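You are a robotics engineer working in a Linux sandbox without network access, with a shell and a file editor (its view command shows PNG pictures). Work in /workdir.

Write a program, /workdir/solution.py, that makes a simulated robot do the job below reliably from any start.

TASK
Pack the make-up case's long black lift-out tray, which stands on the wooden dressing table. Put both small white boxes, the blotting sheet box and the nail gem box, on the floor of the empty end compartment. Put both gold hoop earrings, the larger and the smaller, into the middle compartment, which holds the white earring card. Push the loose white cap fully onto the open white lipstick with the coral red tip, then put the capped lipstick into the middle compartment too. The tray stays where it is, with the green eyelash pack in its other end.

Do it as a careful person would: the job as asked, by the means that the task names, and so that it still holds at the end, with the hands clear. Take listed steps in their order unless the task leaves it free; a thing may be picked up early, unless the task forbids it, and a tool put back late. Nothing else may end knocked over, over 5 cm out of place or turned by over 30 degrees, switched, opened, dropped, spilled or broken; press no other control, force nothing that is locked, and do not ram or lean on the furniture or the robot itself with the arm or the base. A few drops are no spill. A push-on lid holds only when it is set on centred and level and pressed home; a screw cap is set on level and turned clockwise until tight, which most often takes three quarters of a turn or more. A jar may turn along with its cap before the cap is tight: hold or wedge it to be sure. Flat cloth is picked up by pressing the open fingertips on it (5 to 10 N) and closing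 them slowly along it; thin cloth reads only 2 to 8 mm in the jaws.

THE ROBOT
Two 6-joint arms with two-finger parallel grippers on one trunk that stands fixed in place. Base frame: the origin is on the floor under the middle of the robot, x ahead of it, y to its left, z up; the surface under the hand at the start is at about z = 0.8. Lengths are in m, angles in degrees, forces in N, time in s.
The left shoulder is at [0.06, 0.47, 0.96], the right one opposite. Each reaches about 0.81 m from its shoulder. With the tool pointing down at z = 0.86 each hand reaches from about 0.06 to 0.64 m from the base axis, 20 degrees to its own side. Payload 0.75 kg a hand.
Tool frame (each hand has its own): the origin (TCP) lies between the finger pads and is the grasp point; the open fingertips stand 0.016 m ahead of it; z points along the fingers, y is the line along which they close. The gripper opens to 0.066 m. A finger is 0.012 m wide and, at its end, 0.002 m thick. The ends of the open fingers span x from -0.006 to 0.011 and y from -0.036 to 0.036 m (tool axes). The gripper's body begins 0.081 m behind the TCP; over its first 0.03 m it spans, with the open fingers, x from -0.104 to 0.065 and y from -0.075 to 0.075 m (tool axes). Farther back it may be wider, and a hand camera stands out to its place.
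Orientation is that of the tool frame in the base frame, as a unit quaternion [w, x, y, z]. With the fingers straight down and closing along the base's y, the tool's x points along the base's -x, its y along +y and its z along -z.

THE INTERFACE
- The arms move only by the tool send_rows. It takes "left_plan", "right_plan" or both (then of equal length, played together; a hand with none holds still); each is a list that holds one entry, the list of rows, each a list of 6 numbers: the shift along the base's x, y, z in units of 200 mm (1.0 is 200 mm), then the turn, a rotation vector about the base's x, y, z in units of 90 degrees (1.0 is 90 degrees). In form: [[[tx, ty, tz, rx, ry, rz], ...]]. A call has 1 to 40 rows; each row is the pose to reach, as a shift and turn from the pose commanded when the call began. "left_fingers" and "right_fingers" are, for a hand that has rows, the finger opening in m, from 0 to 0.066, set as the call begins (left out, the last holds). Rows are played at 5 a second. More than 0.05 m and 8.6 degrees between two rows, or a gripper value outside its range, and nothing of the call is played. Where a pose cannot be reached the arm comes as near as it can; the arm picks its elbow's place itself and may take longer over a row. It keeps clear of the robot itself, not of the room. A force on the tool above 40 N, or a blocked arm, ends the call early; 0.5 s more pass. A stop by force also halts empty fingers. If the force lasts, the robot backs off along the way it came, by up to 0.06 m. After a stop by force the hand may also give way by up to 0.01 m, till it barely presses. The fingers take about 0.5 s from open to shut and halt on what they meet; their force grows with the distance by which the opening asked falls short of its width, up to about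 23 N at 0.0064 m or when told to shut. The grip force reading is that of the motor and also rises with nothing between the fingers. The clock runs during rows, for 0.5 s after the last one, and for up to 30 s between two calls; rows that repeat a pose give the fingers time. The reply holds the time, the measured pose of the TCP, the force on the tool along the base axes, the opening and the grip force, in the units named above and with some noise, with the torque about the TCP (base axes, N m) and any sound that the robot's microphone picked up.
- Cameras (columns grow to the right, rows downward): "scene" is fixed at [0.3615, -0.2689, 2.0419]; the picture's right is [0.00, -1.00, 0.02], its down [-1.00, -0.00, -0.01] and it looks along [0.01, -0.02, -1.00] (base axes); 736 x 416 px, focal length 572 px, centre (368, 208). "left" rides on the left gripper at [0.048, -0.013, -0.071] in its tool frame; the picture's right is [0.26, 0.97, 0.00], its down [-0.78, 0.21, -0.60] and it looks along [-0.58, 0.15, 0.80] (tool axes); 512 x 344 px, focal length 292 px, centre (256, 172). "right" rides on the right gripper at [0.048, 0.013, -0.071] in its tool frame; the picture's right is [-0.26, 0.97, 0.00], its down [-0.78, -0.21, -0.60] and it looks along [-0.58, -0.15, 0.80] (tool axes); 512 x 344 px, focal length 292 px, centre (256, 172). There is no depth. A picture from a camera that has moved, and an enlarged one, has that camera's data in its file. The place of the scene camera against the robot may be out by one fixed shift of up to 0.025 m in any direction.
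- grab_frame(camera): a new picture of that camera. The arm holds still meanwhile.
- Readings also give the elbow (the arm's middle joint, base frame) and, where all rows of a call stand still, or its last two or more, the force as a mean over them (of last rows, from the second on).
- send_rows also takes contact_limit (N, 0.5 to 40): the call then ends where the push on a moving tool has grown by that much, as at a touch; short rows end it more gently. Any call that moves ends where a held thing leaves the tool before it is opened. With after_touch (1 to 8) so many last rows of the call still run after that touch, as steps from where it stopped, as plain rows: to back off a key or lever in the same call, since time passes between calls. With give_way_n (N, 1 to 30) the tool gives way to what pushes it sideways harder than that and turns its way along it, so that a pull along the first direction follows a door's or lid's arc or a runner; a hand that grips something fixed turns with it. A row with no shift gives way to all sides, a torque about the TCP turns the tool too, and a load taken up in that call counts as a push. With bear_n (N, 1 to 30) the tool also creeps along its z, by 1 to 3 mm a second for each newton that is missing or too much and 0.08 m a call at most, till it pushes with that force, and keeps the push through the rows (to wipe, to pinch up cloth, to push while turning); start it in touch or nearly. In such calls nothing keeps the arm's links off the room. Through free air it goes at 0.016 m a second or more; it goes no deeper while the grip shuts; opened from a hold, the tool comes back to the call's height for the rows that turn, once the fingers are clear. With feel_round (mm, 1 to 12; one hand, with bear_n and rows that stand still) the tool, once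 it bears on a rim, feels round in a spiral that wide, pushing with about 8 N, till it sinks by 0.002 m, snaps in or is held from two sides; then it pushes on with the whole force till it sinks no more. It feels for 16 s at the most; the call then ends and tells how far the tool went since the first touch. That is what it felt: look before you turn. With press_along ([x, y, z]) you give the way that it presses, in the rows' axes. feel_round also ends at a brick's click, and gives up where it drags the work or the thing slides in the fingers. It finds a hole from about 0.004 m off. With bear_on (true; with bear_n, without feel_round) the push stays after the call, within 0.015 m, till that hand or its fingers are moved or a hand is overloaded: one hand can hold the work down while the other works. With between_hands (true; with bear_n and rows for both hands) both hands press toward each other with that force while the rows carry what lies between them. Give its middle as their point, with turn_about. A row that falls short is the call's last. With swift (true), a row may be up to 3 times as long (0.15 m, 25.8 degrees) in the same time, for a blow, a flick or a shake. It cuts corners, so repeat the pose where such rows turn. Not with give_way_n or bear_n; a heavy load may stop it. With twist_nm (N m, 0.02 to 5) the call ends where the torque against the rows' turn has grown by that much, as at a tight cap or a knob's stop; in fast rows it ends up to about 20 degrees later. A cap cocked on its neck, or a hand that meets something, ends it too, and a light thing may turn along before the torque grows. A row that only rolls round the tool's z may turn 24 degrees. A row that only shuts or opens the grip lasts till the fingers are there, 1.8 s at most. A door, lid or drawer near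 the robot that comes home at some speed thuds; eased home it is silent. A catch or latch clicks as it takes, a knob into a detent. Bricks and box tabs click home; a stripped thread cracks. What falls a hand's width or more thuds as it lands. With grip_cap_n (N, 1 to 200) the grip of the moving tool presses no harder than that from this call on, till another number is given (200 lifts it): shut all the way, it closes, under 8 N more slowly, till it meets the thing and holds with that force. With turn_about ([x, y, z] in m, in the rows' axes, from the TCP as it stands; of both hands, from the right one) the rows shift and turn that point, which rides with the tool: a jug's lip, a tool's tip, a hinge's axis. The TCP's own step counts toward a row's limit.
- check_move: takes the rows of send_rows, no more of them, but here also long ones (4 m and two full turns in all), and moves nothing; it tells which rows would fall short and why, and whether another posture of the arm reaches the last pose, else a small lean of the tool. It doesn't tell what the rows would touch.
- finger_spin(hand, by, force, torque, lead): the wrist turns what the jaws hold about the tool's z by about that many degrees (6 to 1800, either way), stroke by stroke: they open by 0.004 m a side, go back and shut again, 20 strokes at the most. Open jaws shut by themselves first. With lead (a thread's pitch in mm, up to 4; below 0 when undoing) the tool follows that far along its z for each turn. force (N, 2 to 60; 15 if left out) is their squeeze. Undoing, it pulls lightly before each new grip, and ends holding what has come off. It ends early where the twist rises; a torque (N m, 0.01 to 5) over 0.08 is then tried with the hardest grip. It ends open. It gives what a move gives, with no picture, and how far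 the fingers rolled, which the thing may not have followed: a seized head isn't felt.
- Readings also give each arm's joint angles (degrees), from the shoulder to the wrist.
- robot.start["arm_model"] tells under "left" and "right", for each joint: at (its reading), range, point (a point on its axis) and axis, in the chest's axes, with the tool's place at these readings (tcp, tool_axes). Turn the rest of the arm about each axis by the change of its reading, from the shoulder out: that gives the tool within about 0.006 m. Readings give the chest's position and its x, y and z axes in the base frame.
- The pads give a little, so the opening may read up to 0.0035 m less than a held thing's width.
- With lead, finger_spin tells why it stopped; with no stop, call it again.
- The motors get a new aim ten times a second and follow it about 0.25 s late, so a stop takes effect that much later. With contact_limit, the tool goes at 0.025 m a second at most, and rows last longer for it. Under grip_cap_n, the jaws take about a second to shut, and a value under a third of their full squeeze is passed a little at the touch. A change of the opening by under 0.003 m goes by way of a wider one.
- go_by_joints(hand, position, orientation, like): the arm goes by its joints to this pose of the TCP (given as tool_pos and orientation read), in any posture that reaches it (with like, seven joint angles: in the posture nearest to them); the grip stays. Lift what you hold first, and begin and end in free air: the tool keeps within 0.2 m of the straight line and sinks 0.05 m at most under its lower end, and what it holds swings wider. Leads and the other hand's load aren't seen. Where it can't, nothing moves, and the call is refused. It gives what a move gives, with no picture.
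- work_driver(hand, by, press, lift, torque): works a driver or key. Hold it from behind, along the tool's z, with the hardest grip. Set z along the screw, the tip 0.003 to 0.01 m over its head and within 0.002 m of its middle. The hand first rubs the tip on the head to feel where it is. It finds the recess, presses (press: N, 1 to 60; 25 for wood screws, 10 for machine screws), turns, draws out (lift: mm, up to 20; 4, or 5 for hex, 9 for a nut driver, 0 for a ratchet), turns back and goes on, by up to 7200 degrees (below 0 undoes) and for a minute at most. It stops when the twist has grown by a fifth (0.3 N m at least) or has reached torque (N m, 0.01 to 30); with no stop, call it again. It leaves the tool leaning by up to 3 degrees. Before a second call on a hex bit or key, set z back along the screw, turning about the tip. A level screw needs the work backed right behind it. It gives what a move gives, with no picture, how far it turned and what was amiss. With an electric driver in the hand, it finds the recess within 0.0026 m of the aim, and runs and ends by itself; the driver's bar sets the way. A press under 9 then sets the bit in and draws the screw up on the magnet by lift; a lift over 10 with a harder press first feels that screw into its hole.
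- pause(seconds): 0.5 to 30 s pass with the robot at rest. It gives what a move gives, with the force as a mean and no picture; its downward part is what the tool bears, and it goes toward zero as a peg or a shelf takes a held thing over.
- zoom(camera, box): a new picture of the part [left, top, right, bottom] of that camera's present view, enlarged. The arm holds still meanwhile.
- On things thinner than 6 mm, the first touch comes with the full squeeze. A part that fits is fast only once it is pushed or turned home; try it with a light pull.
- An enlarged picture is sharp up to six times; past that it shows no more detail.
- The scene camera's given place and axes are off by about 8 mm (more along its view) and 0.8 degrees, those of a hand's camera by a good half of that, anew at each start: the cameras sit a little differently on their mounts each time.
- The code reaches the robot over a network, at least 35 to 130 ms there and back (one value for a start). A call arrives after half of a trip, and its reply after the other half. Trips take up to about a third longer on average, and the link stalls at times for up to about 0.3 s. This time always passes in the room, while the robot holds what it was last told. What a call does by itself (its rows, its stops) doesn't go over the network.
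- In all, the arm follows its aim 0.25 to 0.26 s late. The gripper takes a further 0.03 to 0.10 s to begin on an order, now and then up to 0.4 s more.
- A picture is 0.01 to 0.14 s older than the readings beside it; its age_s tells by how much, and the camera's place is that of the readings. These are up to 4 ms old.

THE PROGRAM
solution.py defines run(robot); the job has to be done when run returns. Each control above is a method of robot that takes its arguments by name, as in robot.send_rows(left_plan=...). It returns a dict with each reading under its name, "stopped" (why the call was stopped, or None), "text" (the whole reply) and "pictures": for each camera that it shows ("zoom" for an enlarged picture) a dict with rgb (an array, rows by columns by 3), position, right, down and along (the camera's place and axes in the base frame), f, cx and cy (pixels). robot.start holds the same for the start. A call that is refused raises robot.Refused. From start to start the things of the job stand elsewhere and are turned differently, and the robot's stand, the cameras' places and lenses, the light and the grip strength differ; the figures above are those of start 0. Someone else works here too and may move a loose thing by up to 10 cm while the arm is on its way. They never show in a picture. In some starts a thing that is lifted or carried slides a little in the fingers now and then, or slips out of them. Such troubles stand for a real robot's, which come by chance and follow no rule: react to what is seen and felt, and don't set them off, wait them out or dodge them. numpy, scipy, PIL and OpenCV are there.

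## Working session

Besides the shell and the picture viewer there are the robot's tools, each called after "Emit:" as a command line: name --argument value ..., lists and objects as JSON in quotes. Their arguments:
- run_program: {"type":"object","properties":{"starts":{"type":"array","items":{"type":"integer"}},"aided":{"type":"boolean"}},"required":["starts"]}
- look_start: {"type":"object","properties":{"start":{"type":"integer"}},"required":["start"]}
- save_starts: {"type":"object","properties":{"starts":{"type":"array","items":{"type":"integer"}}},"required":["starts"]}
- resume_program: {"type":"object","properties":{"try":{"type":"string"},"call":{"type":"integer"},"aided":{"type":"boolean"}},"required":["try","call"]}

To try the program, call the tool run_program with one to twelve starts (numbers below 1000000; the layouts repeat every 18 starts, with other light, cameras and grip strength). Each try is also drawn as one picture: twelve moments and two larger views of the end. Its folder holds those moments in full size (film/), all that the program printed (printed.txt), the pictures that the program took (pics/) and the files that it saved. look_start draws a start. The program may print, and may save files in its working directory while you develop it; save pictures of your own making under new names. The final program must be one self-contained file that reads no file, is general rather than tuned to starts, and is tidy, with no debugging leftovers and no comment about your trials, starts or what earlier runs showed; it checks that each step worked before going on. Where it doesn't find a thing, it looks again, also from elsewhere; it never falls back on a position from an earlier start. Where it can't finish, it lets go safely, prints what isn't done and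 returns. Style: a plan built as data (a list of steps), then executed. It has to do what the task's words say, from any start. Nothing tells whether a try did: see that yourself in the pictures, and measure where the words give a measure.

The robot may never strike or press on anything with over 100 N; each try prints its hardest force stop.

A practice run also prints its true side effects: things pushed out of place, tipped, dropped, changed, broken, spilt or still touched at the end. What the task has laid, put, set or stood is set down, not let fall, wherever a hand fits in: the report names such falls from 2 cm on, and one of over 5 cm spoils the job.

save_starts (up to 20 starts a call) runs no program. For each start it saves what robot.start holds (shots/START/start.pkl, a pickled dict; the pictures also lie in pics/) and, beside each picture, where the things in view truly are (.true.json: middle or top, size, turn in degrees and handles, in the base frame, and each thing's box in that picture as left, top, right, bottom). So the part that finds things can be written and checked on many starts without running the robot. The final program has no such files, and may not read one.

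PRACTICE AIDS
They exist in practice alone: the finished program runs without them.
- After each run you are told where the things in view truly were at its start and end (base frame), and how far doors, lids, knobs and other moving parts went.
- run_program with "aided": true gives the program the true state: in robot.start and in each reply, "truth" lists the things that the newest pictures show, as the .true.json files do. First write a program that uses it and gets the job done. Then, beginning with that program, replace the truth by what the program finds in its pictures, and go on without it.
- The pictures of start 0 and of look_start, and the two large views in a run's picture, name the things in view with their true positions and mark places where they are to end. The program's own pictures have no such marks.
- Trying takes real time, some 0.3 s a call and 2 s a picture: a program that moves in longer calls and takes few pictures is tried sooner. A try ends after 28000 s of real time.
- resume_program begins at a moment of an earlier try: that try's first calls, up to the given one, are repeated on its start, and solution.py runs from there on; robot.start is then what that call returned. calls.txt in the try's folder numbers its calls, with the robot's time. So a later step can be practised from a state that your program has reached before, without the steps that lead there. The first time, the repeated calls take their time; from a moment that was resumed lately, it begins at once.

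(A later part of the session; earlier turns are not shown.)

```bash
cd /workdir/dev; cat p1_kin.py p2_arm.py
```

```text
"""Pack the make-up tray: two boxes, two hoop earrings and the capped lipstick.

The arms' readings are off by some millimetres and degrees, so each arm first calibrates
itself on its own fingertips and on the tray's rim. Things are found by fitting their known
shapes to the pictures, and each step is checked by eye before the next one begins.

Lengths are in m and angles in radians, unless a name or a comment says otherwise. A pose is
a 4 x 4 matrix. The pose of a hand has the tool's axes and lies between the fingertips.
"""
import functools
import itertools
from collections import Counter
from contextlib import suppress
from dataclasses import dataclass, field, replace

import cv2
import numpy as np
from scipy import ndimage
from scipy.optimize import differential_evolution
from scipy.spatial.transform import Rotation

DEG = np.pi / 180

# ----------------------------------------------------------------------------- measures

TABLE = 0.8
TRAY_OUTER = np.array([0.356, 0.143])
TRAY_INNER = np.array([0.347, 0.134])
TRAY_HEIGHT = 0.052
FLOOR_LEVEL = 0.003
FLOOR = TABLE + FLOOR_LEVEL
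TRIM_HEIGHT = 0.005
COMPARTMENT = np.array([0.108, 0.134])
COMPARTMENT_PITCH = 0.119
END, MIDDLE = -COMPARTMENT_PITCH, 0.0    # along the tray, whose x axis points to the eyelashes
CASE = np.array([0.38, 0.278, 0.455])
CASE_FRAME = 0.022
CARD = np.array([0.056, 0.066, 0.001])
BOX = np.array([0.074, 0.05, 0.022])
HOOP_RADIUS, HOOP_WIRE = 0.0282, 0.0026
CAP_RADIUS, CAP_HEIGHT = 0.0106, 0.0466
BASE_RADIUS, BASE_HEIGHT = 0.0106, 0.0265
SLEEVE_RADIUS, SLEEVE_TOP = 0.0075, 0.0457
BULLET_RADIUS, BULLET_SHOULDER, BULLET_TOP = 0.0059, 0.0583, 0.067
CAPPED_HEIGHT = BASE_HEIGHT + CAP_HEIGHT

OPEN = 0.066
FULL_SQUEEZE, CARTON_SQUEEZE = 200, 17   # N
TIP = np.array([0.0025, 0.0, 0.016])     # the middle of the fingertips, in the tool frame
FINGER_WIDTH, FINGER_END = 0.012, 0.0015
FINGER_FLARE, FINGER_TAPER = 0.36, 0.42  # growth of half width and thickness with the length


class Trouble(Exception):
    """A step did not go as planned."""


# ----------------------------------------------------------------------------- poses

def turn(axis, angle):
    """Poses turned about the axis 0, 1 or 2."""
    angle = np.asarray(angle, float)
    pose = np.tile(np.eye(4), angle.shape + (1, 1))
    i, j = (axis + 1) % 3, (axis + 2) % 3
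    pose[..., i, i] = pose[..., j, j] = np.cos(angle)
    pose[..., j, i], pose[..., i, j] = np.sin(angle), -np.sin(angle)
    return pose


def shift(x=0.0, y=0.0, z=0.0):
    """Poses that are only shifted."""
    offset = np.stack(np.broadcast_arrays(x, y, z), -1)
    pose = np.tile(np.eye(4), offset.shape[:-1] + (1, 1))
    pose[..., :3, 3] = offset
    return pose


def twist(motion):
    """Poses for shifts followed by rotation vectors."""
    motion = np.array(motion, float)
    pose = shift(*np.moveaxis(motion[..., :3], -1, 0))
    pose[..., :3, :3] = Rotation.from_rotvec(motion[..., 3:]).as_matrix()
    return pose


def inverse(pose):
    return np.linalg.inv(pose)


def transform(pose, points):
    return points @ np.swapaxes(pose[..., :3, :3], -1, -2) + pose[..., None, :3, 3]


def place_of(pose):
    return pose[..., :3, 3]


def yaw_of(pose):
    return np.arctan2(pose[1, 0], pose[0, 0])


def upright(pose, height):
    """The level pose at this height that is nearest to a pose."""
    return shift(*pose[:2, 3], height) @ turn(2, yaw_of(pose))


def difference(a, b):
    """The shifts and rotation vectors that lead from pose a to poses b, in the base's axes."""
    spin = Rotation.from_matrix(b[..., :3, :3] @ a[:3, :3].T).as_rotvec()
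    return np.concatenate([place_of(b) - place_of(a), spin], -1)


def untwist(pose):
    return difference(np.eye(4), pose)


def lean_of(pose):
    """The angle between the z axis and the vertical line."""
    return np.arccos(np.minimum(np.abs(pose[..., 2, 2]), 1))


def products(*batches):
    """All products of one pose from each batch."""
    poses = np.eye(4)[None]
    for batch in batches:
        poses = (poses[:, None] @ np.reshape(batch, (1, -1, 4, 4))).reshape(-1, 4, 4)
    return poses


def grid(*values):
    """All combinations of the values, as one flat array for each."""
    return [v.ravel() for v in np.meshgrid(*values, indexing="ij")]


def norm(vectors):
    return np.linalg.norm(vectors, axis=-1)


DOWN = turn(1, np.pi)
YAWS = turn(2, np.arange(24) * 15 * DEG)


# ----------------------------------------------------------------------------- arm geometry

class Chain:
    """Waist, shoulder, elbow, forearm roll, wrist pitch and wrist roll of one arm."""

    LOW = np.array([-120, -65, 20, -75, 15, -165]) * DEG
    HIGH = np.array([120, 76, 150, 75, 120, 165]) * DEG

    def __init__(self, model, chest):
        points = np.array(model["point"])
        self.shoulder = points[1] + chest
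        self.upper = norm(points[3] - points[1])
        self.fore = norm(points[5] - points[3])
        self.to_tip = shift(*TIP) @ shift(z=norm(np.array(model["tcp"]) - points[5]))

    def frames(self, q):
        """The poses of shoulder, elbow, wrist and hand."""
        shoulder = shift(*self.shoulder) @ turn(2, q[..., 0]) @ turn(1, q[..., 1])
        elbow = shoulder @ shift(z=self.upper) @ turn(1, q[..., 2]) @ turn(2, q[..., 3])
        wrist = elbow @ shift(z=self.fore) @ turn(1, q[..., 4])
        return shoulder, elbow, wrist, wrist @ turn(2, q[..., 5]) @ self.to_tip

    def pose(self, q):
        return self.frames(q)[-1]

    def joints(self, pose):
        """The joint angles for poses of the hand; a pose too far away gives a straight arm."""
        x, y, z = np.moveaxis(place_of(pose @ inverse(self.to_tip)) - self.shoulder, -1, 0)
        out = np.hypot(x, y)
        cosine = (out**2 + z**2 - self.upper**2 - self.fore**2) / (2 * self.upper * self.fore)
        elbow = np.arccos(np.clip(cosine, -1, 1))
        shoulder = np.arctan2(out, z) - np.arctan2(self.fore * np.sin(elbow),
                                                   self.upper + self.fore * np.cos(elbow))
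        waist = np.arctan2(y, x)
        rest = turn(1, -shoulder - elbow) @ turn(2, -waist) @ pose
        return np.stack([waist, shoulder, elbow,
                         np.arctan2(rest[..., 1, 2], rest[..., 0, 2]),
                         np.arccos(np.clip(rest[..., 2, 2], -1, 1)),
                         np.arctan2(rest[..., 2, 1], -rest[..., 2, 0])], -1)

    def allows(self, q):
        return np.all((q > self.LOW) & (q < self.HIGH), axis=-1)

    def load(self, q):
        """The torque of the arm's own weight on each joint, as a share of its usual largest."""
        shoulder, elbow, wrist, hand = self.frames(q)
        hand_mass = transform(hand, np.array([[-0.02, 0, -0.13]]))[0]
        fore_mass = (place_of(elbow) + place_of(wrist)) / 2

        def torque(frame, axis, mass):
            return -np.cross(frame[:3, axis], mass - place_of(frame))[2]

        return np.array([0.0,
                         (torque(shoulder, 1, hand_mass) + torque(shoulder, 1, fore_mass)) / 0.9,
                         (torque(elbow @ turn(2, -q[3]), 1, (hand_mass + fore_mass) / 2)) / 0.25,
                         torque(elbow, 2, hand_mass) / 0.05,
                         torque(wrist, 1, hand_mass) / 0.05,
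                         torque(wrist, 2, hand_mass) / 0.02])


def finger_outline(opening, side, lengths):
    """The four edges of a finger, at these lengths from its end, in the hand's frame."""
    d = np.asarray(lengths)[:, None]
    half_width = np.minimum(FINGER_WIDTH / 2 + FINGER_FLARE * d, 0.032)
    thickness = np.minimum(FINGER_END + FINGER_TAPER * d, 0.026)
    x = half_width * [1, 1, -1, -1]
    y = side * (opening / 2 + thickness * [1, 0, 0, 1] + 0.09 * d * [0, 1, 1, 0])
    return np.stack(np.broadcast_arrays(x, y, -d), -1).reshape(-1, 3)


def hand_spheres(opening):
    """Centres and radii that cover the fingers, their rail, the cameras and the wrist."""
    lengths = np.r_[np.arange(0, 0.066, 0.005), 0.075, 0.09]
    parts = [(finger_outline(opening, side, lengths), 0.0) for side in (1, -1)]
    parts += [
        (np.stack(grid([-0.018, 0.013], np.linspace(-0.063, 0.063, 7), [-0.105]), -1), 0.017),
        (np.stack(grid([0.05], [-0.013, 0.013], [-0.1]), -1), 0.016),
        (np.stack(grid([-0.097, -0.06], [-0.01, 0.01], [-0.13]), -1), 0.028),
        (np.stack(grid([-0.005], [0.0], [-0.15, -0.18, -0.215]), -1), 0.042),
    ]
    return (np.concatenate([centres for centres, _ in parts]),
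            np.concatenate([np.full(len(centres), radius) for centres, radius in parts]))


TIGHT_BERTH, WIDE_BERTH = (0.0, 0.008), (0.006, 0.02)


@dataclass
class Block:
    """An obstacle: a cuboid round a pose, with the least and the wanted distance from it."""
    pose: np.ndarray
    size: np.ndarray
    berth: tuple = WIDE_BERTH

    def distance(self, points):
        outside = np.abs((points - place_of(self.pose)) @ self.pose[:3, :3]) - self.size / 2
        return norm(np.maximum(outside, 0)) + np.minimum(outside.max(-1), 0)

    def cuts(self, eye, points):
        """Whether the block lies between the eye and each point."""
        eye, points = ((p - place_of(self.pose)) @ self.pose[:3, :3] for p in (eye, points))
        shares = [(side * self.size / 2 - eye) / (points - eye + 1e-12) for side in (1, -1)]
        enter, leave = np.minimum(*shares).max(-1), np.maximum(*shares).min(-1)
        return (enter < leave) & (enter < 0.99) & (leave > 0)


def room(chain, q, opening, blocks, cargo=None):
    """For each posture its room: 0 at the least distance from a block, 1 at the wanted one."""
    def share(gap, berth):
        return (gap - berth[0]) / (berth[1] - berth[0])

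    _, elbow, wrist, hand = chain.frames(q)
    centres, radii = hand_spheres(opening)
    if cargo is not None:
        centres, radii = np.r_[centres, cargo], np.r_[radii, np.zeros(len(cargo))]
    shares = np.linspace(0, 0.85, 6)[:, None]
    forearm = place_of(elbow)[:, None] * (1 - shares) + place_of(wrist)[:, None] * shares
    points = np.concatenate([transform(hand, centres), forearm], 1)
    radii = np.r_[radii, np.full(len(shares), 0.035)]
    least = share(np.where(radii > 0, points[..., 2] - radii - TABLE, np.inf).min(1), WIDE_BERTH)
    for block in blocks:
        near = block.distance(place_of(hand)) < (0.55 if block.size[2] > 0.1 else 0.17)
        if near.any():
            gap = (block.distance(points[near]) - radii).min(1)
            least[near] = np.minimum(least[near], share(gap, block.berth))
    return least


def strain(chain, poses, opening, blocks, lift=0.0, cargo=None):
    """How awkward it is to come down by `lift` to each pose; infinite where it can't be done."""
    q, above = chain.joints(poses), chain.joints(shift(z=lift) @ poses)
    cost = np.full(len(poses), np.inf)
    usable = chain.allows(q) & chain.allows(above) & (np.abs(q - above).max(-1) < 1.0)
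    if usable.any():
        q, above = q[usable], above[usable]
        free = room(chain, q, opening, blocks, cargo)
        cost[usable] = (np.where(free < 0, np.inf, 4 * np.maximum(1 - free, 0) ** 2)
                        + (lean_of(poses[usable]) / (25 * DEG)) ** 2
                        + (np.maximum(38 * DEG - above[:, 2], 0) / (14 * DEG)) ** 2
                        + (np.maximum(35 * DEG - q[:, 4], 0) / (15 * DEG)) ** 2
                        + (q[:, 3] / (70 * DEG)) ** 2
                        + 0.3 * (q[:, 5] / (150 * DEG)) ** 2)
    return cost


# ----------------------------------------------------------------------------- estimation

class Filter:
    """A Kalman filter whose state has named parts: arms, the scene camera and things.

    A measurement is a pose that was fitted with the prediction and its doubt as the prior.
    `predict` gives that prediction from the parts with the given names.
    """

    def __init__(self):
        self.parts, self.state, self.covariance = {}, np.zeros(0), np.zeros((0, 0))

    def __getitem__(self, name):
        return self.state[self.parts[name]]

    def restart(self, name, deviations):
        if name not in self.parts:
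            self.parts[name] = len(self.state) + np.arange(len(deviations))
            self.state = np.pad(self.state, (0, len(deviations)))
            self.covariance = np.pad(self.covariance, (0, len(deviations)))
        part = self.parts[name]
        self.state[part] = self.covariance[part] = self.covariance[:, part] = 0
        self.loosen(name, deviations)

    def loosen(self, name, deviations):
        self.covariance[self.parts[name], self.parts[name]] += np.square(deviations)

    def slope(self, predict, names):
        """How the predicted pose moves, in its own axes, with each number of the state."""
        back, slope = inverse(predict()), np.zeros((6, len(self.state)))
        for index in np.concatenate([self.parts[name] for name in names]):
            self.state[index] += 1e-5
            slope[:, index] = untwist(back @ predict()) / 1e-5
            self.state[index] -= 1e-5
        return slope

    def doubt(self, predict, names, noise):
        slope = self.slope(predict, names)
        return slope @ self.covariance @ slope.T + noise

    def update(self, predict, names, noise, pose, covariance):
        before = self.state
        for _ in range(3):
            slope = self.slope(predict, names)
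            gain = self.covariance @ slope.T @ inverse(slope @ self.covariance @ slope.T + noise)
            surprise = untwist(inverse(predict()) @ pose) + slope @ (self.state - before)
            self.state = before + gain @ surprise
        keep = np.eye(len(before)) - gain @ slope
        self.covariance = keep @ self.covariance @ keep.T + gain @ (noise + covariance) @ gain.T


# ----------------------------------------------------------------------------- moving

class Arm:
    """One arm. Poses are true ones; postures are the joint angles as they are read.

    Its errors are an offset and a sag for each joint, a height, and its camera's shift and turn.
    Friction lets each joint trail its aim by up to its play; its slack is the share of that
    by which it trails now. The aims allow for it, and the play is learnt as joints turn back.
    """

    ERRORS = np.r_[np.full(6, 1.8 * DEG), np.full(6, 0.5 * DEG), 0.002,
                   np.full(3, 0.005), np.full(3, 0.5 * DEG)]
    PLAY = np.array([0.18, 0.1, 0.42, 0.25, 0.25, 0.18]) * DEG
    PLAY_BY_LOAD = np.array([0, 1.1, 0, 0, 0, 0]) * DEG
    SAG_BY_LOAD = np.array([0, 1.4, 0, 0, 0, 0]) * DEG
    STILL = np.array([0.02, 0.04, 0.04, 0.06, 0.06, 0.15]) * DEG
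    STIFFNESS = np.array([43, 265, 280, 10, 37, 10])    # N m / rad
    ROW_UNITS = np.array([0.2, 0.2, 0.2, 90 * DEG, 90 * DEG, 90 * DEG])
    ROW_SHIFT, ROW_TURN = 0.047, 8.2 * DEG
    STAGE = 0.012
    TOUCH = 0.002    # how far the aim may lie below a hand that is held up

    def __init__(self, robot, side, estimate):
        self.robot, self.side, self.estimate = robot, side, estimate
        estimate.restart(side, self.ERRORS)
        self.chain = Chain(robot.start["arm_model"][side], np.array(robot.start["chest position"]))
        self.friction, self.slack, self.sounds = np.ones(6), np.zeros(6), ""
        self.read(robot.start)
        self.first_picture = robot.start["pictures"][side]
        self.given_mount = inverse(self.chain.pose(self.q)) @ camera_pose(self.first_picture)
        self.calibrated = False
        self.held, self.hold = None, None

    def read(self, reply):
        tool = shift(*reply[self.side + "_tool_pos"])
        tool[:3, :3] = Rotation.from_quat(np.roll(reply[self.side + "_orientation"], -1)).as_matrix()
        self.q = self.chain.joints(tool @ shift(*TIP))
        self.opening = reply[self.side + "_opening"]
        self.sounds += reply.get("heard") or ""
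        self.reply = reply

    def pose(self, q=None):
        q = self.q if q is None else q
        errors = self.estimate[self.side]
        bent = q + errors[:6] + errors[6:12] * self.chain.load(q)
        return shift(z=errors[12]) @ self.chain.pose(bent)

    def posture(self, pose):
        errors = self.estimate[self.side]
        q = self.chain.joints(shift(z=-errors[12]) @ pose) - errors[:6]
        return q - errors[6:12] * self.chain.load(q)

    def mount(self):
        """The camera's pose in the hand."""
        return self.given_mount @ twist(self.estimate[self.side][13:])

    def send(self, rows, **options):
        options[self.side + "_plan"] = [(np.array(rows) / self.ROW_UNITS).tolist()]
        try:
            self.read(self.robot.send_rows(**options))
        except self.robot.Refused as refusal:
            raise Trouble(f"a move was refused ({refusal})") from refusal

    def set_fingers(self, opening, squeeze=FULL_SQUEEZE):
        before = self.q
        self.send(np.zeros((1, 6)), grip_cap_n=squeeze, **{self.side + "_fingers": float(opening)})
        self.slack = np.clip(self.slack - (self.q - before) / self.play(before), -1, 1)

    def play(self, q):
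        return self.friction * (self.PLAY + self.PLAY_BY_LOAD * np.abs(self.chain.load(q)))

    def aim(self, q, slack):
        return q + slack * self.play(q) - self.SAG_BY_LOAD * self.chain.load(q)

    def stations(self, postures):
        """The postures without their slightest changes, each with the slack that it leaves."""
        stations = [(self.q, self.slack)]
        for posture in postures:
            q, slack = stations[-1]
            moving = np.abs(posture - q) > self.STILL
            stations.append((np.where(moving, posture, q),
                             np.where(moving, np.sign(posture - q), slack)))
        return stations

    def paced(self, motions, pace):
        """Rows along the motions that begin and end gently."""
        motions = np.r_[np.zeros((1, 6)), motions]
        steps = np.diff(motions, axis=0)
        lengths = np.maximum(norm(steps[:, :3]) / self.ROW_SHIFT, norm(steps[:, 3:]) / self.ROW_TURN)
        way = np.r_[0, np.cumsum(lengths + 1e-9)]
        shares = np.r_[0.5, np.ones(max(0, int(np.ceil(way[-1] / pace - 1.25)))), 0.5, 0.25]
        marks = np.cumsum(shares) / shares.sum() * way[-1]
        return np.stack([np.interp(marks, way, column) for column in motions.T], -1)

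    def learn_play(self, before, q, slack):
        pushed, short = q != before, (q - self.q) / self.play(q)
        if np.abs(q - before).max() < 5 * DEG:
            turned_back = pushed & (self.slack * slack < 0)
            self.friction = np.clip(self.friction * (1 + 0.15 * turned_back * short * slack), 0.7, 1.7)
            stuck = pushed & ((self.q - before) * slack < 0.3 * np.abs(q - before))
            slack = np.where(pushed, np.where(stuck, 0.85, 1) * slack, np.clip(slack + short, -1, 1))
        self.slack = slack

    def follow(self, postures, pace=1.0):
        """Move through the postures."""
        while len(postures):
            before, stations = self.q, self.stations(postures)
            tools = self.chain.pose(np.array([self.aim(*s) for s in stations])) @ shift(*-TIP)
            motions = difference(tools[0], tools[1:])
            count = max(1, np.logical_and.accumulate(norm(motions[:, 3:]) < 150 * DEG).sum())
            while len(rows := self.paced(motions[:count], pace)) > 40:
                count, pace = (count * 3 // 4, pace) if count > 1 else (1, pace * 1.3)
            self.send(rows)
            if self.reply["stopped"]:
                self.slack = np.zeros(6)
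                raise Trouble(self.reply["stopped"])
            self.learn_play(before, *stations[count])
            postures = postures[count:]

    def line(self, start, end, spacing=0.02):
        """Postures that lead the fingertips straight from one posture to another."""
        ends = place_of(self.chain.pose(np.array([start, end])))
        count = 1 + int(max(norm(ends[1] - ends[0]) / spacing, np.abs(end - start).max() / 0.15))
        poses = self.chain.pose(np.linspace(start, end, count + 1)[1:])
        poses[:, :3, 3] = np.linspace(*ends, count + 1)[1:]
        return self.chain.joints(poses)

    def slide(self, pose, pace=0.5):
        """Go straight to a pose nearby."""
        postures = self.line(self.q, self.posture(pose), 0.005)
        if np.abs(np.diff(np.r_[[self.q], postures], axis=0)).max() > 0.5:
            raise Trouble("the wrist would have to swing round")
        self.follow(postures, pace)

    def rise(self, height):
        self.slide(shift(z=height) @ self.pose())

    def lower(self, pose):
        """Go down in short stages till there or held up. Gives the height that is left."""
        left = self.pose()[2, 3] - pose[2, 3]
        for height in np.linspace(left, 0, 2 + int(abs(left) / self.STAGE))[1:]:
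            self.slide(shift(z=height) @ pose, 0.3)
            left = self.pose()[2, 3] - pose[2, 3]
            if left - height > self.STAGE / 2:
                break
        if (leaning := left - height - self.TOUCH) > 0.001:
            self.send(np.outer([0.5, 1], [0, 0, leaning, 0, 0, 0]))
        return left

    def press(self, force):
        """Push straight down with about this force in N, and ease off again."""
        nudged = self.chain.pose(self.q + 1e-4 * np.eye(6))
        rises = (nudged - self.chain.pose(self.q))[:, 2, 3] / 1e-4
        forces = np.interp(np.arange(15), [0, 5, 10, 14], [0, force, force, 0])
        tools = self.chain.pose(self.q - np.outer(forces, rises / self.STIFFNESS)) @ shift(*-TIP)
        self.send(difference(tools[0], tools[1:]))

    def settle(self, pose, within=0.001, height_within=0.002, rounds=5):
        """Correct the hand's miss of a pose till it is small, with as few joints as will do."""
        for _ in range(rounds):
            miss = difference(self.pose(), pose)
            if abs(miss[2]) > height_within or norm(miss[:2]) > 0.003 or norm(miss[3:]) > 1.2 * DEG:
                self.slide(pose)
            elif norm(miss[:2]) > within:
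                wrist = np.eye(6)[3:5]
                slopes = place_of(self.chain.pose(self.q + 1e-4 * wrist) - self.chain.pose(self.q))
                turns = np.linalg.lstsq(slopes[:, :2].T / 1e-4, miss[:2], rcond=0.2)[0]
                self.follow([self.q + 0.9 * turns @ wrist])
            else:
                return

    def retreats(self, q):
        """Postures with the hand drawn up, back and aside from a posture."""
        pose, waist = self.chain.pose(q), shift(*self.chain.shoulder)
        reach = place_of(pose)[:2] - self.chain.shoulder[:2]
        back = -np.outer([0, 0.07, 0.15, 0.25], reach / norm(reach))
        rise = max(0.0, TABLE + 0.14 - pose[2, 3])
        swings = waist @ turn(2, np.array([0, -14, 14]) * DEG) @ inverse(waist)
        postures = self.chain.joints(products(swings, shift(*back.T, rise), pose))
        return [q] + list(postures[self.chain.allows(postures)])

    def route(self, goal, blocks, cargo):
        """The shortest of many ways to a posture that keeps clear of the blocks."""
        @functools.cache
        def leg(start, end):
            postures = self.line(np.array(start), np.array(end))
            smooth = np.abs(np.diff(np.r_[[start], postures], axis=0)).max() < 0.4
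            free = room(self.chain, postures, self.opening, blocks, cargo).min()
            return postures, free if smooth else -np.inf

        wanted = min(1, room(self.chain, np.array([self.q, goal]), self.opening, blocks, cargo).min())
        ways = [np.array([self.q, first, last, goal])
                for first in self.retreats(self.q) for last in self.retreats(goal)]
        best, most = None, min(0, wanted - 0.15)
        for way in sorted(ways, key=lambda way: norm(np.diff(way, axis=0)).sum()):
            legs = [leg(tuple(a), tuple(b)) for a, b in zip(way, way[1:]) if (a != b).any()]
            free = min(free for _, free in legs)
            if free > most:
                best, most = np.concatenate([postures for postures, _ in legs]), free
            if most > wanted - 0.05:
                break
        if best is None:
            raise Trouble("there is no free way for the arm")
        return best

    def travel(self, pose, blocks):
        cargo = transform(self.hold, self.held.shape.vertices) if self.held else None
        self.follow(self.route(self.posture(pose), blocks, cargo))


def camera_pose(data):
    """The pose that is given with a picture."""
    pose = shift(*data["position"])
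    axes = np.stack([data["right"], data["down"], data["along"]], 1)
    pose[:3, :3] = Rotation.from_matrix(axes).as_matrix()
    return pose


def shot(robot, camera, box=None):
    """The data of a new picture, or of the enlarged part of one."""
    if box is None:
        return robot.grab_frame(camera=camera)["pictures"][camera]
    return robot.zoom(camera=camera, box=[int(round(edge)) for edge in box])["pictures"]["zoom"]
```

```bash
cd /workdir/dev; cat p3_see.py
```

```text
# ----------------------------------------------------------------------------- shapes

def rectangle(size, z, count=1):
    """Points round a rectangle, `count` on each side."""
    corners = np.array([[1, 1], [-1, 1], [-1, -1], [1, -1], [1, 1]]) * np.array(size[:2]) / 2
    points = np.concatenate([np.linspace(a, b, count, endpoint=False)
                             for a, b in zip(corners, corners[1:])])
    return np.c_[points, np.full(len(points), z)]


def circle(radius, z, count=32):
    angles = np.arange(count) * 2 * np.pi / count
    return np.c_[radius * np.cos(angles), radius * np.sin(angles), np.full(count, z)]


def lathe(*profile):
    """The vertices of a round body from its radii and heights."""
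    return np.concatenate([circle(radius, z) for radius, z in profile])


def across_rectangle(size, z, gap, count):
    """Pairs of points just inside and just outside a rectangle."""
    middles = rectangle(size, z, 2 * count)[1::2]
    outward = np.where(np.isclose(np.abs(middles), np.r_[size[:2], np.inf] / 2), np.sign(middles), 0)
    return np.stack([middles - gap * outward, middles + gap * outward], 1)


# A colour holds weights for the logarithms of red, green and blue. Their sum is at least one
# higher on the thing than beside it, whatever the light and the camera's cast.
DARK = np.array([0, -0.5, -2.0])
BLACK = np.array([-2.0, -0.5, 0])
BRIGHT = np.array([0, 0, 6.0])
PALE = np.array([-4.0, 0, 6.0])
GOLD = np.array([2.0, 2.0, -4.0])
CORAL = np.array([4.0, -4.0, 0])
PINK = np.array([4.0, -8.0, 4.0])
UNSURE, ANY_CHANGE = np.zeros(3), 4.0    # where the colour is unsure, any change of it counts


@dataclass(eq=False)
class Shape:
    """How a thing looks. Its origin is the middle of its foot.

    In each row of the probes the first point has the colour and the others lack it. The solids
    are convex, and the later ones hide the earlier ones; those with a colour are looked for. The
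    step and the yaws are those of a search. The slop is how far the outline may be from the
    solids', and the glare is the share of it that can't be made out.
    """
    colour: np.ndarray
    probes: np.ndarray
    solids: list
    step: float
    yaws: np.ndarray = field(default_factory=lambda: np.zeros(1))
    slop: float = 0.0002
    glare: float = 0.0

    @property
    def vertices(self):
        return np.concatenate([vertices for vertices, _ in self.solids])

    @property
    def size(self):
        return np.abs(self.vertices).max(0) * [2, 2, 1]

    def held_at(self, pose):
        """How a white thing looks at a pose in a hand, whose shadow leaves only its outline."""
        return replace(self, solids=[(transform(pose, vertices), UNSURE)
                                     for vertices, colour in self.solids if colour is PALE])


def finger_body(opening, side, lengths):
    """A finger's four edges as the hand camera sees them, at these lengths from its end."""
    end = np.array([[-0.0047, 0.0016], [-0.0047, 0], [0.0053, 0], [0.0053, 0.0016]])
    growth = np.array([[-0.34, 0.42], [-0.34, 0.08], [0.2, 0.08], [0.2, 0.42]])
    return np.concatenate([np.c_[(end + d * growth + [0, opening / 2]) * [1, side], np.full(4, 0.0005 - d)]
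                           for d in lengths])


def fingers_shape(opening):
    pairs = []
    for side, gap in itertools.product((1, -1), (0.0015, 0.004, 0.008)):
        for length, corner, outward in [(0.001, 1, [0, -side, 1]), (0.001, 2, [0, -side, 1])] + [
                (d, *way) for d in (0.001, 0.008, 0.02) for way in ((1, [-1, 0, 0]), (2, [0, -side, 0]))]:
            ring = finger_body(opening, side, [length])
            pairs += [(ring[corner] + depth * (ring.mean(0) - ring[corner]),
                       ring[corner] + gap * np.array(outward)) for depth in (0.2, 1)]
    solids = [(finger_body(opening, side, [0, 0.03]), BLACK) for side in (1, -1)]
    return Shape(BLACK, np.array(pairs), solids, 0.003, glare=0.35)


HALF_TURN = np.arange(18) * 10 * DEG
TRAY_SHAPE = Shape(
    DARK, np.concatenate([across_rectangle(TRAY_INNER, TRAY_HEIGHT, gap, 5)
                          for gap in (0.003, 0.007, 0.014)]),
    [(rectangle(TRAY_INNER, TRAY_HEIGHT - TRIM_HEIGHT / 3, 12), DARK)],
    0.01, np.arange(36) * 5 * DEG, slop=0.0015)
CARD_SHAPE = Shape(
    BRIGHT / 3, np.concatenate([across_rectangle(CARD, CARD[2], gap, 4) for gap in (0.002, 0.005)]),
    [(rectangle(CARD, CARD[2], 3), BRIGHT / 3)], 0.003, HALF_TURN)
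BOX_SHAPE = Shape(
    BRIGHT / 2, across_rectangle(BOX, BOX[2], 0.004, 4),
    [(np.r_[rectangle(BOX, 0), rectangle(BOX, BOX[2])], PALE), (rectangle(BOX, BOX[2]), BRIGHT)],
    0.004, HALF_TURN)
HOOP_SHAPE = Shape(
    GOLD, np.stack([circle(HOOP_RADIUS + gap, HOOP_WIRE / 2, 24) for gap in (0, -0.0045, 0.0045)], 1),
    [(circle(HOOP_RADIUS + side * HOOP_WIRE / 2, HOOP_WIRE / 2), 1.3 * side * GOLD) for side in (1, -1)],
    0.0018, slop=0.001, glare=0.25)
CAP_SHAPE = Shape(
    BRIGHT / 2, np.stack([circle(CAP_RADIUS + gap, CAP_HEIGHT, 16) for gap in (-0.003, 0.003)], 1),
    [(lathe((CAP_RADIUS, 0), (CAP_RADIUS, CAP_HEIGHT)), PALE), (circle(CAP_RADIUS, CAP_HEIGHT), BRIGHT)],
    0.002)
BASE = lathe((BASE_RADIUS, 0), (BASE_RADIUS, BASE_HEIGHT))
LIPSTICK_SHAPE = Shape(
    CORAL, np.stack([circle(radius, 0.056, 12) for radius in (0.0025, 0.011)], 1),
    [(BASE, None), (lathe((SLEEVE_RADIUS, BASE_HEIGHT), (SLEEVE_RADIUS, SLEEVE_TOP)), GOLD),
     (lathe((BULLET_RADIUS, SLEEVE_TOP), (BULLET_RADIUS, BULLET_SHOULDER), (0.002, BULLET_TOP)), CORAL)],
    0.002, glare=0.1)
CAPPED_SHAPE = Shape(
    CAP_SHAPE.colour, CAP_SHAPE.probes + [0, 0, BASE_HEIGHT],
    [(BASE, None)] + [(vertices + [0, 0, BASE_HEIGHT], colour) for vertices, colour in CAP_SHAPE.solids],
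    0.002, glare=0.15)


# ----------------------------------------------------------------------------- pictures

@dataclass
class Sighting:
    """A fitted pose, with the shares of the outline that were in view and that matched.

    The surprise is the distance from the expected pose, in standard deviations.
    """
    pose: np.ndarray
    covariance: np.ndarray
    in_view: float = 0.0
    matched: float = 0.0
    surprise: float = 0.0

    @property
    def quality(self):
        return self.matched * min(1.0, self.in_view / 0.5)


class Picture:
    """A picture in which shapes are sought.

    `locate` gives its camera's pose as now known, and the doubt is that of the camera's height.
    """

    random = np.random.default_rng(0)

    def __init__(self, camera, data, locate, doubt=0.015):
        self.camera, self.locate, self.doubt = camera, locate, doubt
        self.rgb = cv2.GaussianBlur(data["rgb"].astype(np.float32), (0, 0), 0.6)
        self.focal, self.centre = data["f"], np.array([data["cx"], data["cy"]]) - 0.5
        self.size = np.array(self.rgb.shape[1::-1])
        self.hidden = np.zeros(self.rgb.shape[:2], np.uint8)
        self.blocks = []

    def pixels(self, points):
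        """Where points in the camera's frame appear."""
        return self.centre + self.focal * points[..., :2] / np.maximum(points[..., 2:], 1e-3)

    def seen_from(self, poses):
        return inverse(self.locate()) @ poses

    def hide(self, pose, vertices):
        """Ignore what lies behind a convex body."""
        points = transform(self.seen_from(pose), vertices)
        hull = cv2.convexHull(self.pixels(points[points[:, 2] > 0.005]).round().astype(np.int32))
        cv2.fillConvexPoly(self.hidden, hull, 1)
        cv2.polylines(self.hidden, [hull], True, 1, int(self.focal / 45))

    def sample(self, image, pixels):
        """The image's values at the pixels; not a number where nothing is seen."""
        image = image.astype(np.float32)
        image[self.hidden > 0] = np.nan
        where = np.clip(pixels, -9, 9999).astype(np.float32).reshape(len(pixels), -1, 2)
        values = cv2.remap(image, where, None, cv2.INTER_LINEAR, borderValue=(np.nan,) * 4)
        return values.reshape(pixels.shape[:-1] + image.shape[2:])

    def tint(self, colour):
        return np.log(self.rgb + 10) @ colour

    def tint_at(self, colour, points):
        pixels = self.pixels(transform(inverse(self.locate()), points))
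        return self.sample(self.tint(colour), pixels)

    def shows(self, points, cameras=None):
        """Whether points are in plain view, from this camera's pose or from each of others."""
        cameras = self.locate()[None] if cameras is None else cameras
        shown = self.sample(self.hidden, self.pixels(transform(inverse(cameras), points))) == 0
        for block in self.blocks:
            shown &= ~block.cuts(place_of(cameras)[:, None], points)
        return shown

    def scores(self, shape, poses):
        """For each pose, the share of the shape's probes that see what they should."""
        tint, probes, scores = self.tint(shape.colour), shape.probes.astype(np.float32), []
        for batch in np.array_split(self.seen_from(poses).astype(np.float32), 1 + len(poses) // 4000):
            pixels = self.pixels(transform(batch, probes.reshape(-1, 3)))
            values = self.sample(tint, pixels).reshape(len(batch), *probes.shape[:2])
            contrast = np.nan_to_num(values[..., 0] - values[..., 1:].max(-1))
            scores.append(np.clip(contrast, -0.3, 1).mean(1))
        return np.concatenate(scores)

    def scan(self, shape, low, high, z=TABLE, count=4):
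        """The likeliest upright poses of a shape between two corners, well apart."""
        x, y = grid(*(np.arange(a, b, shape.step) for a, b in zip(low, high)))
        middle = np.c_[x, y, np.full(len(x), z + shape.probes[..., 2].mean())]
        pixels = self.pixels(transform(inverse(self.locate()), middle))
        keep = np.all(np.abs(pixels - self.size / 2) < self.size / 2, -1)
        if not keep.any():
            return []
        places = shift(x[keep], y[keep], z)
        scores = np.array([self.scores(shape, places @ turn(2, yaw)) for yaw in shape.yaws])
        yaws, scores, poses = shape.yaws[scores.argmax(0)], scores.max(0), []
        while len(poses) < count and scores.max() > 0.15:
            best = scores.argmax()
            poses.append(places[best] @ turn(2, yaws[best]))
            scores[norm(place_of(places) - place_of(places[best])) < 6 * shape.step] = 0
        return poses

    def home_in(self, shape, pose, spread):
        """The pose that suits the probes best; the spread's columns are its likely errors."""
        best = np.zeros((1, spread.shape[1]))
        for scale, kept in ((1.4, 20), (0.6, 10), (0.3, 5), (0.15, 2), (0.07, 1)):
            steps = scale * self.random.standard_normal((1500 // len(best), *best.shape))
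            tries = np.concatenate([best, *(best + steps)])
            scores = self.scores(shape, pose @ twist(tries @ spread.T))
            best = tries[np.argsort(0.004 * norm(tries) ** 2 - scores)[:kept]]
        return best[0]

    def outline(self, shape, pose):
        """Points on the shape's outline, with their outward normals in the picture and colours."""
        parts, local = [], self.seen_from(pose)
        for vertices, colour in shape.solids:
            vertices = vertices[transform(local, vertices)[:, 2] > 0.02]
            if colour is None or len(vertices) < 3:
                continue
            corners = self.pixels(transform(local, vertices)).astype(np.float32)
            order = cv2.convexHull(corners, returnPoints=False)[:, 0]
            corners, loop = corners[order], vertices[np.r_[order, order[0]]]
            normals = (np.roll(corners, -1, 0) - corners)[:, ::-1] * [1, -1]
            lengths = norm(normals) + 1e-9
            normals /= lengths[:, None]
            for index, (points, *rest) in enumerate(parts):
                offsets = self.pixels(transform(local, points))[:, None] - corners
                clear = (offsets * normals).sum(-1).max(-1) > 1.5
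                parts[index] = [column[clear] for column in (points, *rest)]
            way = np.r_[0, np.cumsum(lengths)] * norm(transform(local, vertices).mean(0)) / self.focal
            marks = np.arange(shape.step / 4, way[-1], shape.step / 2)
            points = np.stack([np.interp(marks, way, column) for column in loop.T], -1)
            parts.append([points, normals[np.searchsorted(way, marks) - 1],
                          np.tile(colour, (len(points), 1))])
        return [np.concatenate(column) for column in zip(*parts)] or [np.zeros((0, n)) for n in (3, 2, 3)]

    def edges(self, pixels, normals, colours, reach):
        """The best edge along each normal, whether it could be looked for, and whether it is there."""
        steps = np.arange(-int(2 * reach) - 5, int(2 * reach) + 6) / 2
        profiles = self.sample(self.rgb, pixels[:, None] + steps[:, None] * normals[:, None])
        in_view = ~np.isnan(profiles[:, np.abs(steps) <= 2]).any((1, 2))
        changes = np.nan_to_num(np.log((profiles[:, 2:-8] + 10) / (profiles[:, 8:-2] + 10)))
        drops = np.where(colours.any(-1)[:, None], (changes * colours[:, None]).sum(-1),
                         ANY_CHANGE * norm(changes))
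        best = (np.tanh(drops / 3) * (1 - 0.4 * (steps[5:-5] / reach) ** 2)).argmax(1)
        rows, near = np.arange(len(best))[:, None], best[:, None] + np.arange(1, 9)
        steepness = np.nan_to_num(norm(np.diff(profiles, axis=1))[rows, near]) ** 3 + 1e-9
        offsets = ((steps[near] + 0.25) * steepness).sum(1) / steepness.sum(1)
        return pixels + offsets[:, None] * normals, in_view, in_view & (drops[rows[:, 0], best] > 0.6)

    def fit(self, shape, pose, spread, guess=None):
        """Fit the shape's outline to the picture's edges, with the pose and spread as the prior."""
        size, local = spread.shape[1], self.seen_from(pose)
        x = np.zeros(size) if guess is None else guess
        nudges = np.r_[np.zeros((1, size)), 1e-3 * np.eye(size)]
        step = shape.step * self.focal / norm(place_of(local))
        for reach in np.maximum(step * np.array([1.3, 0.7, 0.3]), [3, 2.5, 2]):
            now = pose @ twist(spread @ x)
            points, normals, colours = self.outline(shape, now)
            if not len(points):
                return Sighting(now, spread @ spread.T)
            pixels = self.pixels(transform(self.seen_from(now), points))
            edges, in_view, found = self.edges(pixels, normals, colours, reach)
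            for block in self.blocks:
                in_view &= ~block.cuts(place_of(self.locate()), transform(now, points))
            for _ in range(4):
                moved = self.pixels(transform(local @ twist((x + nudges) @ spread.T), points))
                misses = ((moved - edges) * normals).sum(-1)
                slopes = (misses[1:] - misses[0]) / 1e-3
                weights = (found & in_view) / (1 + (3 * misses[0] / reach) ** 2)
                stiffness = (slopes * weights) @ slopes.T + np.eye(size)
                x = x - np.linalg.solve(stiffness, (slopes * weights) @ misses[0] + x)
        matched = found & in_view & (np.abs(misses[0]) < max(1.0, 0.6 * reach))
        return Sighting(pose @ twist(spread @ x), spread @ inverse(stiffness) @ spread.T,
                        in_view.mean(), matched.sum() / max(1, in_view.sum()) / (1 - shape.glare),
                        norm(x))

    def track(self, shape, pose, spread):
        """Find a shape that is known to be near a pose."""
        return self.fit(shape, pose, spread, self.home_in(shape, pose, spread))

    def find(self, shape, low, high, z=TABLE):
        """Sightings of an upright shape between two corners, the best first."""
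        aside, tilt = 2 * shape.step + self.doubt, 2 * self.doubt
        spread = np.diag([aside, aside, self.doubt, tilt, tilt, 0.2 * (len(shape.yaws) > 1)])
        sightings = [self.fit(shape, pose, spread) for pose in self.scan(shape, low, high, z)]
        return sorted(sightings, key=lambda sighting: -sighting.quality)

    def find_case(self):
        """The middle of the case whose silhouette best covers what is pink, and how well it does."""
        pixels = np.stack(grid(*(np.arange(2, size, 4) for size in self.size)), -1)
        tint = self.sample(cv2.GaussianBlur(self.tint(PINK), (0, 0), 1.5), pixels)
        pink = np.nan_to_num(np.clip(2 * (tint - np.nanmedian(tint) - 0.6), -1, 1))
        camera = self.locate()
        ends = transform(camera, np.c_[(pixels - self.centre) / self.focal, np.ones(len(pixels))] * 3)

        def middle(x, y, yaw):
            return shift(x, y, TABLE + CASE[2] / 2) @ turn(2, yaw)

        def covered(values):
            return pink[Block(middle(*values), CASE - CASE_FRAME).cuts(place_of(camera), ends)]

        best = differential_evolution(lambda values: -covered(values).sum(),
                                      [(0.55, 0.9), (-0.7, 0.7), (-0.3, 0.3)],
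                                      popsize=10, tol=0.002, polish=False, seed=self.random)
        return middle(*best.x), np.mean(covered(best.x))


def find_tumbled(pictures, shape, place, allowed):
    """The pose round a place, at any height and tilt, that suits all the pictures best."""
    random, reach = Picture.random, 0.07
    x, y, rise, heading, tilt, yaw = random.uniform(
        [-reach, -reach, 0, 0, -0.1, 0], [reach, reach, 1, 2 * np.pi, 1.4, 2 * np.pi], (400000, 6)).T
    lowest = np.sin(tilt) * shape.size[1] / 2
    height = TABLE + lowest + rise * (TRAY_HEIGHT + 0.003 - lowest)
    poses = shift(place[0] + x, place[1] + y, height) @ turn(2, heading) @ turn(0, tilt) @ turn(2, yaw)
    spread = shape.step * np.r_[1, 1, 2, np.full(3, 3 / shape.size[1])]
    for kept, scale in ((600, 1.5), (200, 1), (60, 0.6), (20, 0.3), (5, 0.15), (1, 0)):
        poses = poses[allowed(place_of(poses))]
        scores = sum(picture.scores(shape, poses) for picture in pictures)
        poses = poses[np.argsort(-scores)[:kept]]
        steps = scale * spread * random.standard_normal((kept * 60, 6))
        poses = np.r_[poses, np.repeat(poses, 60, 0) @ twist(steps)]
    return poses[0]
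```

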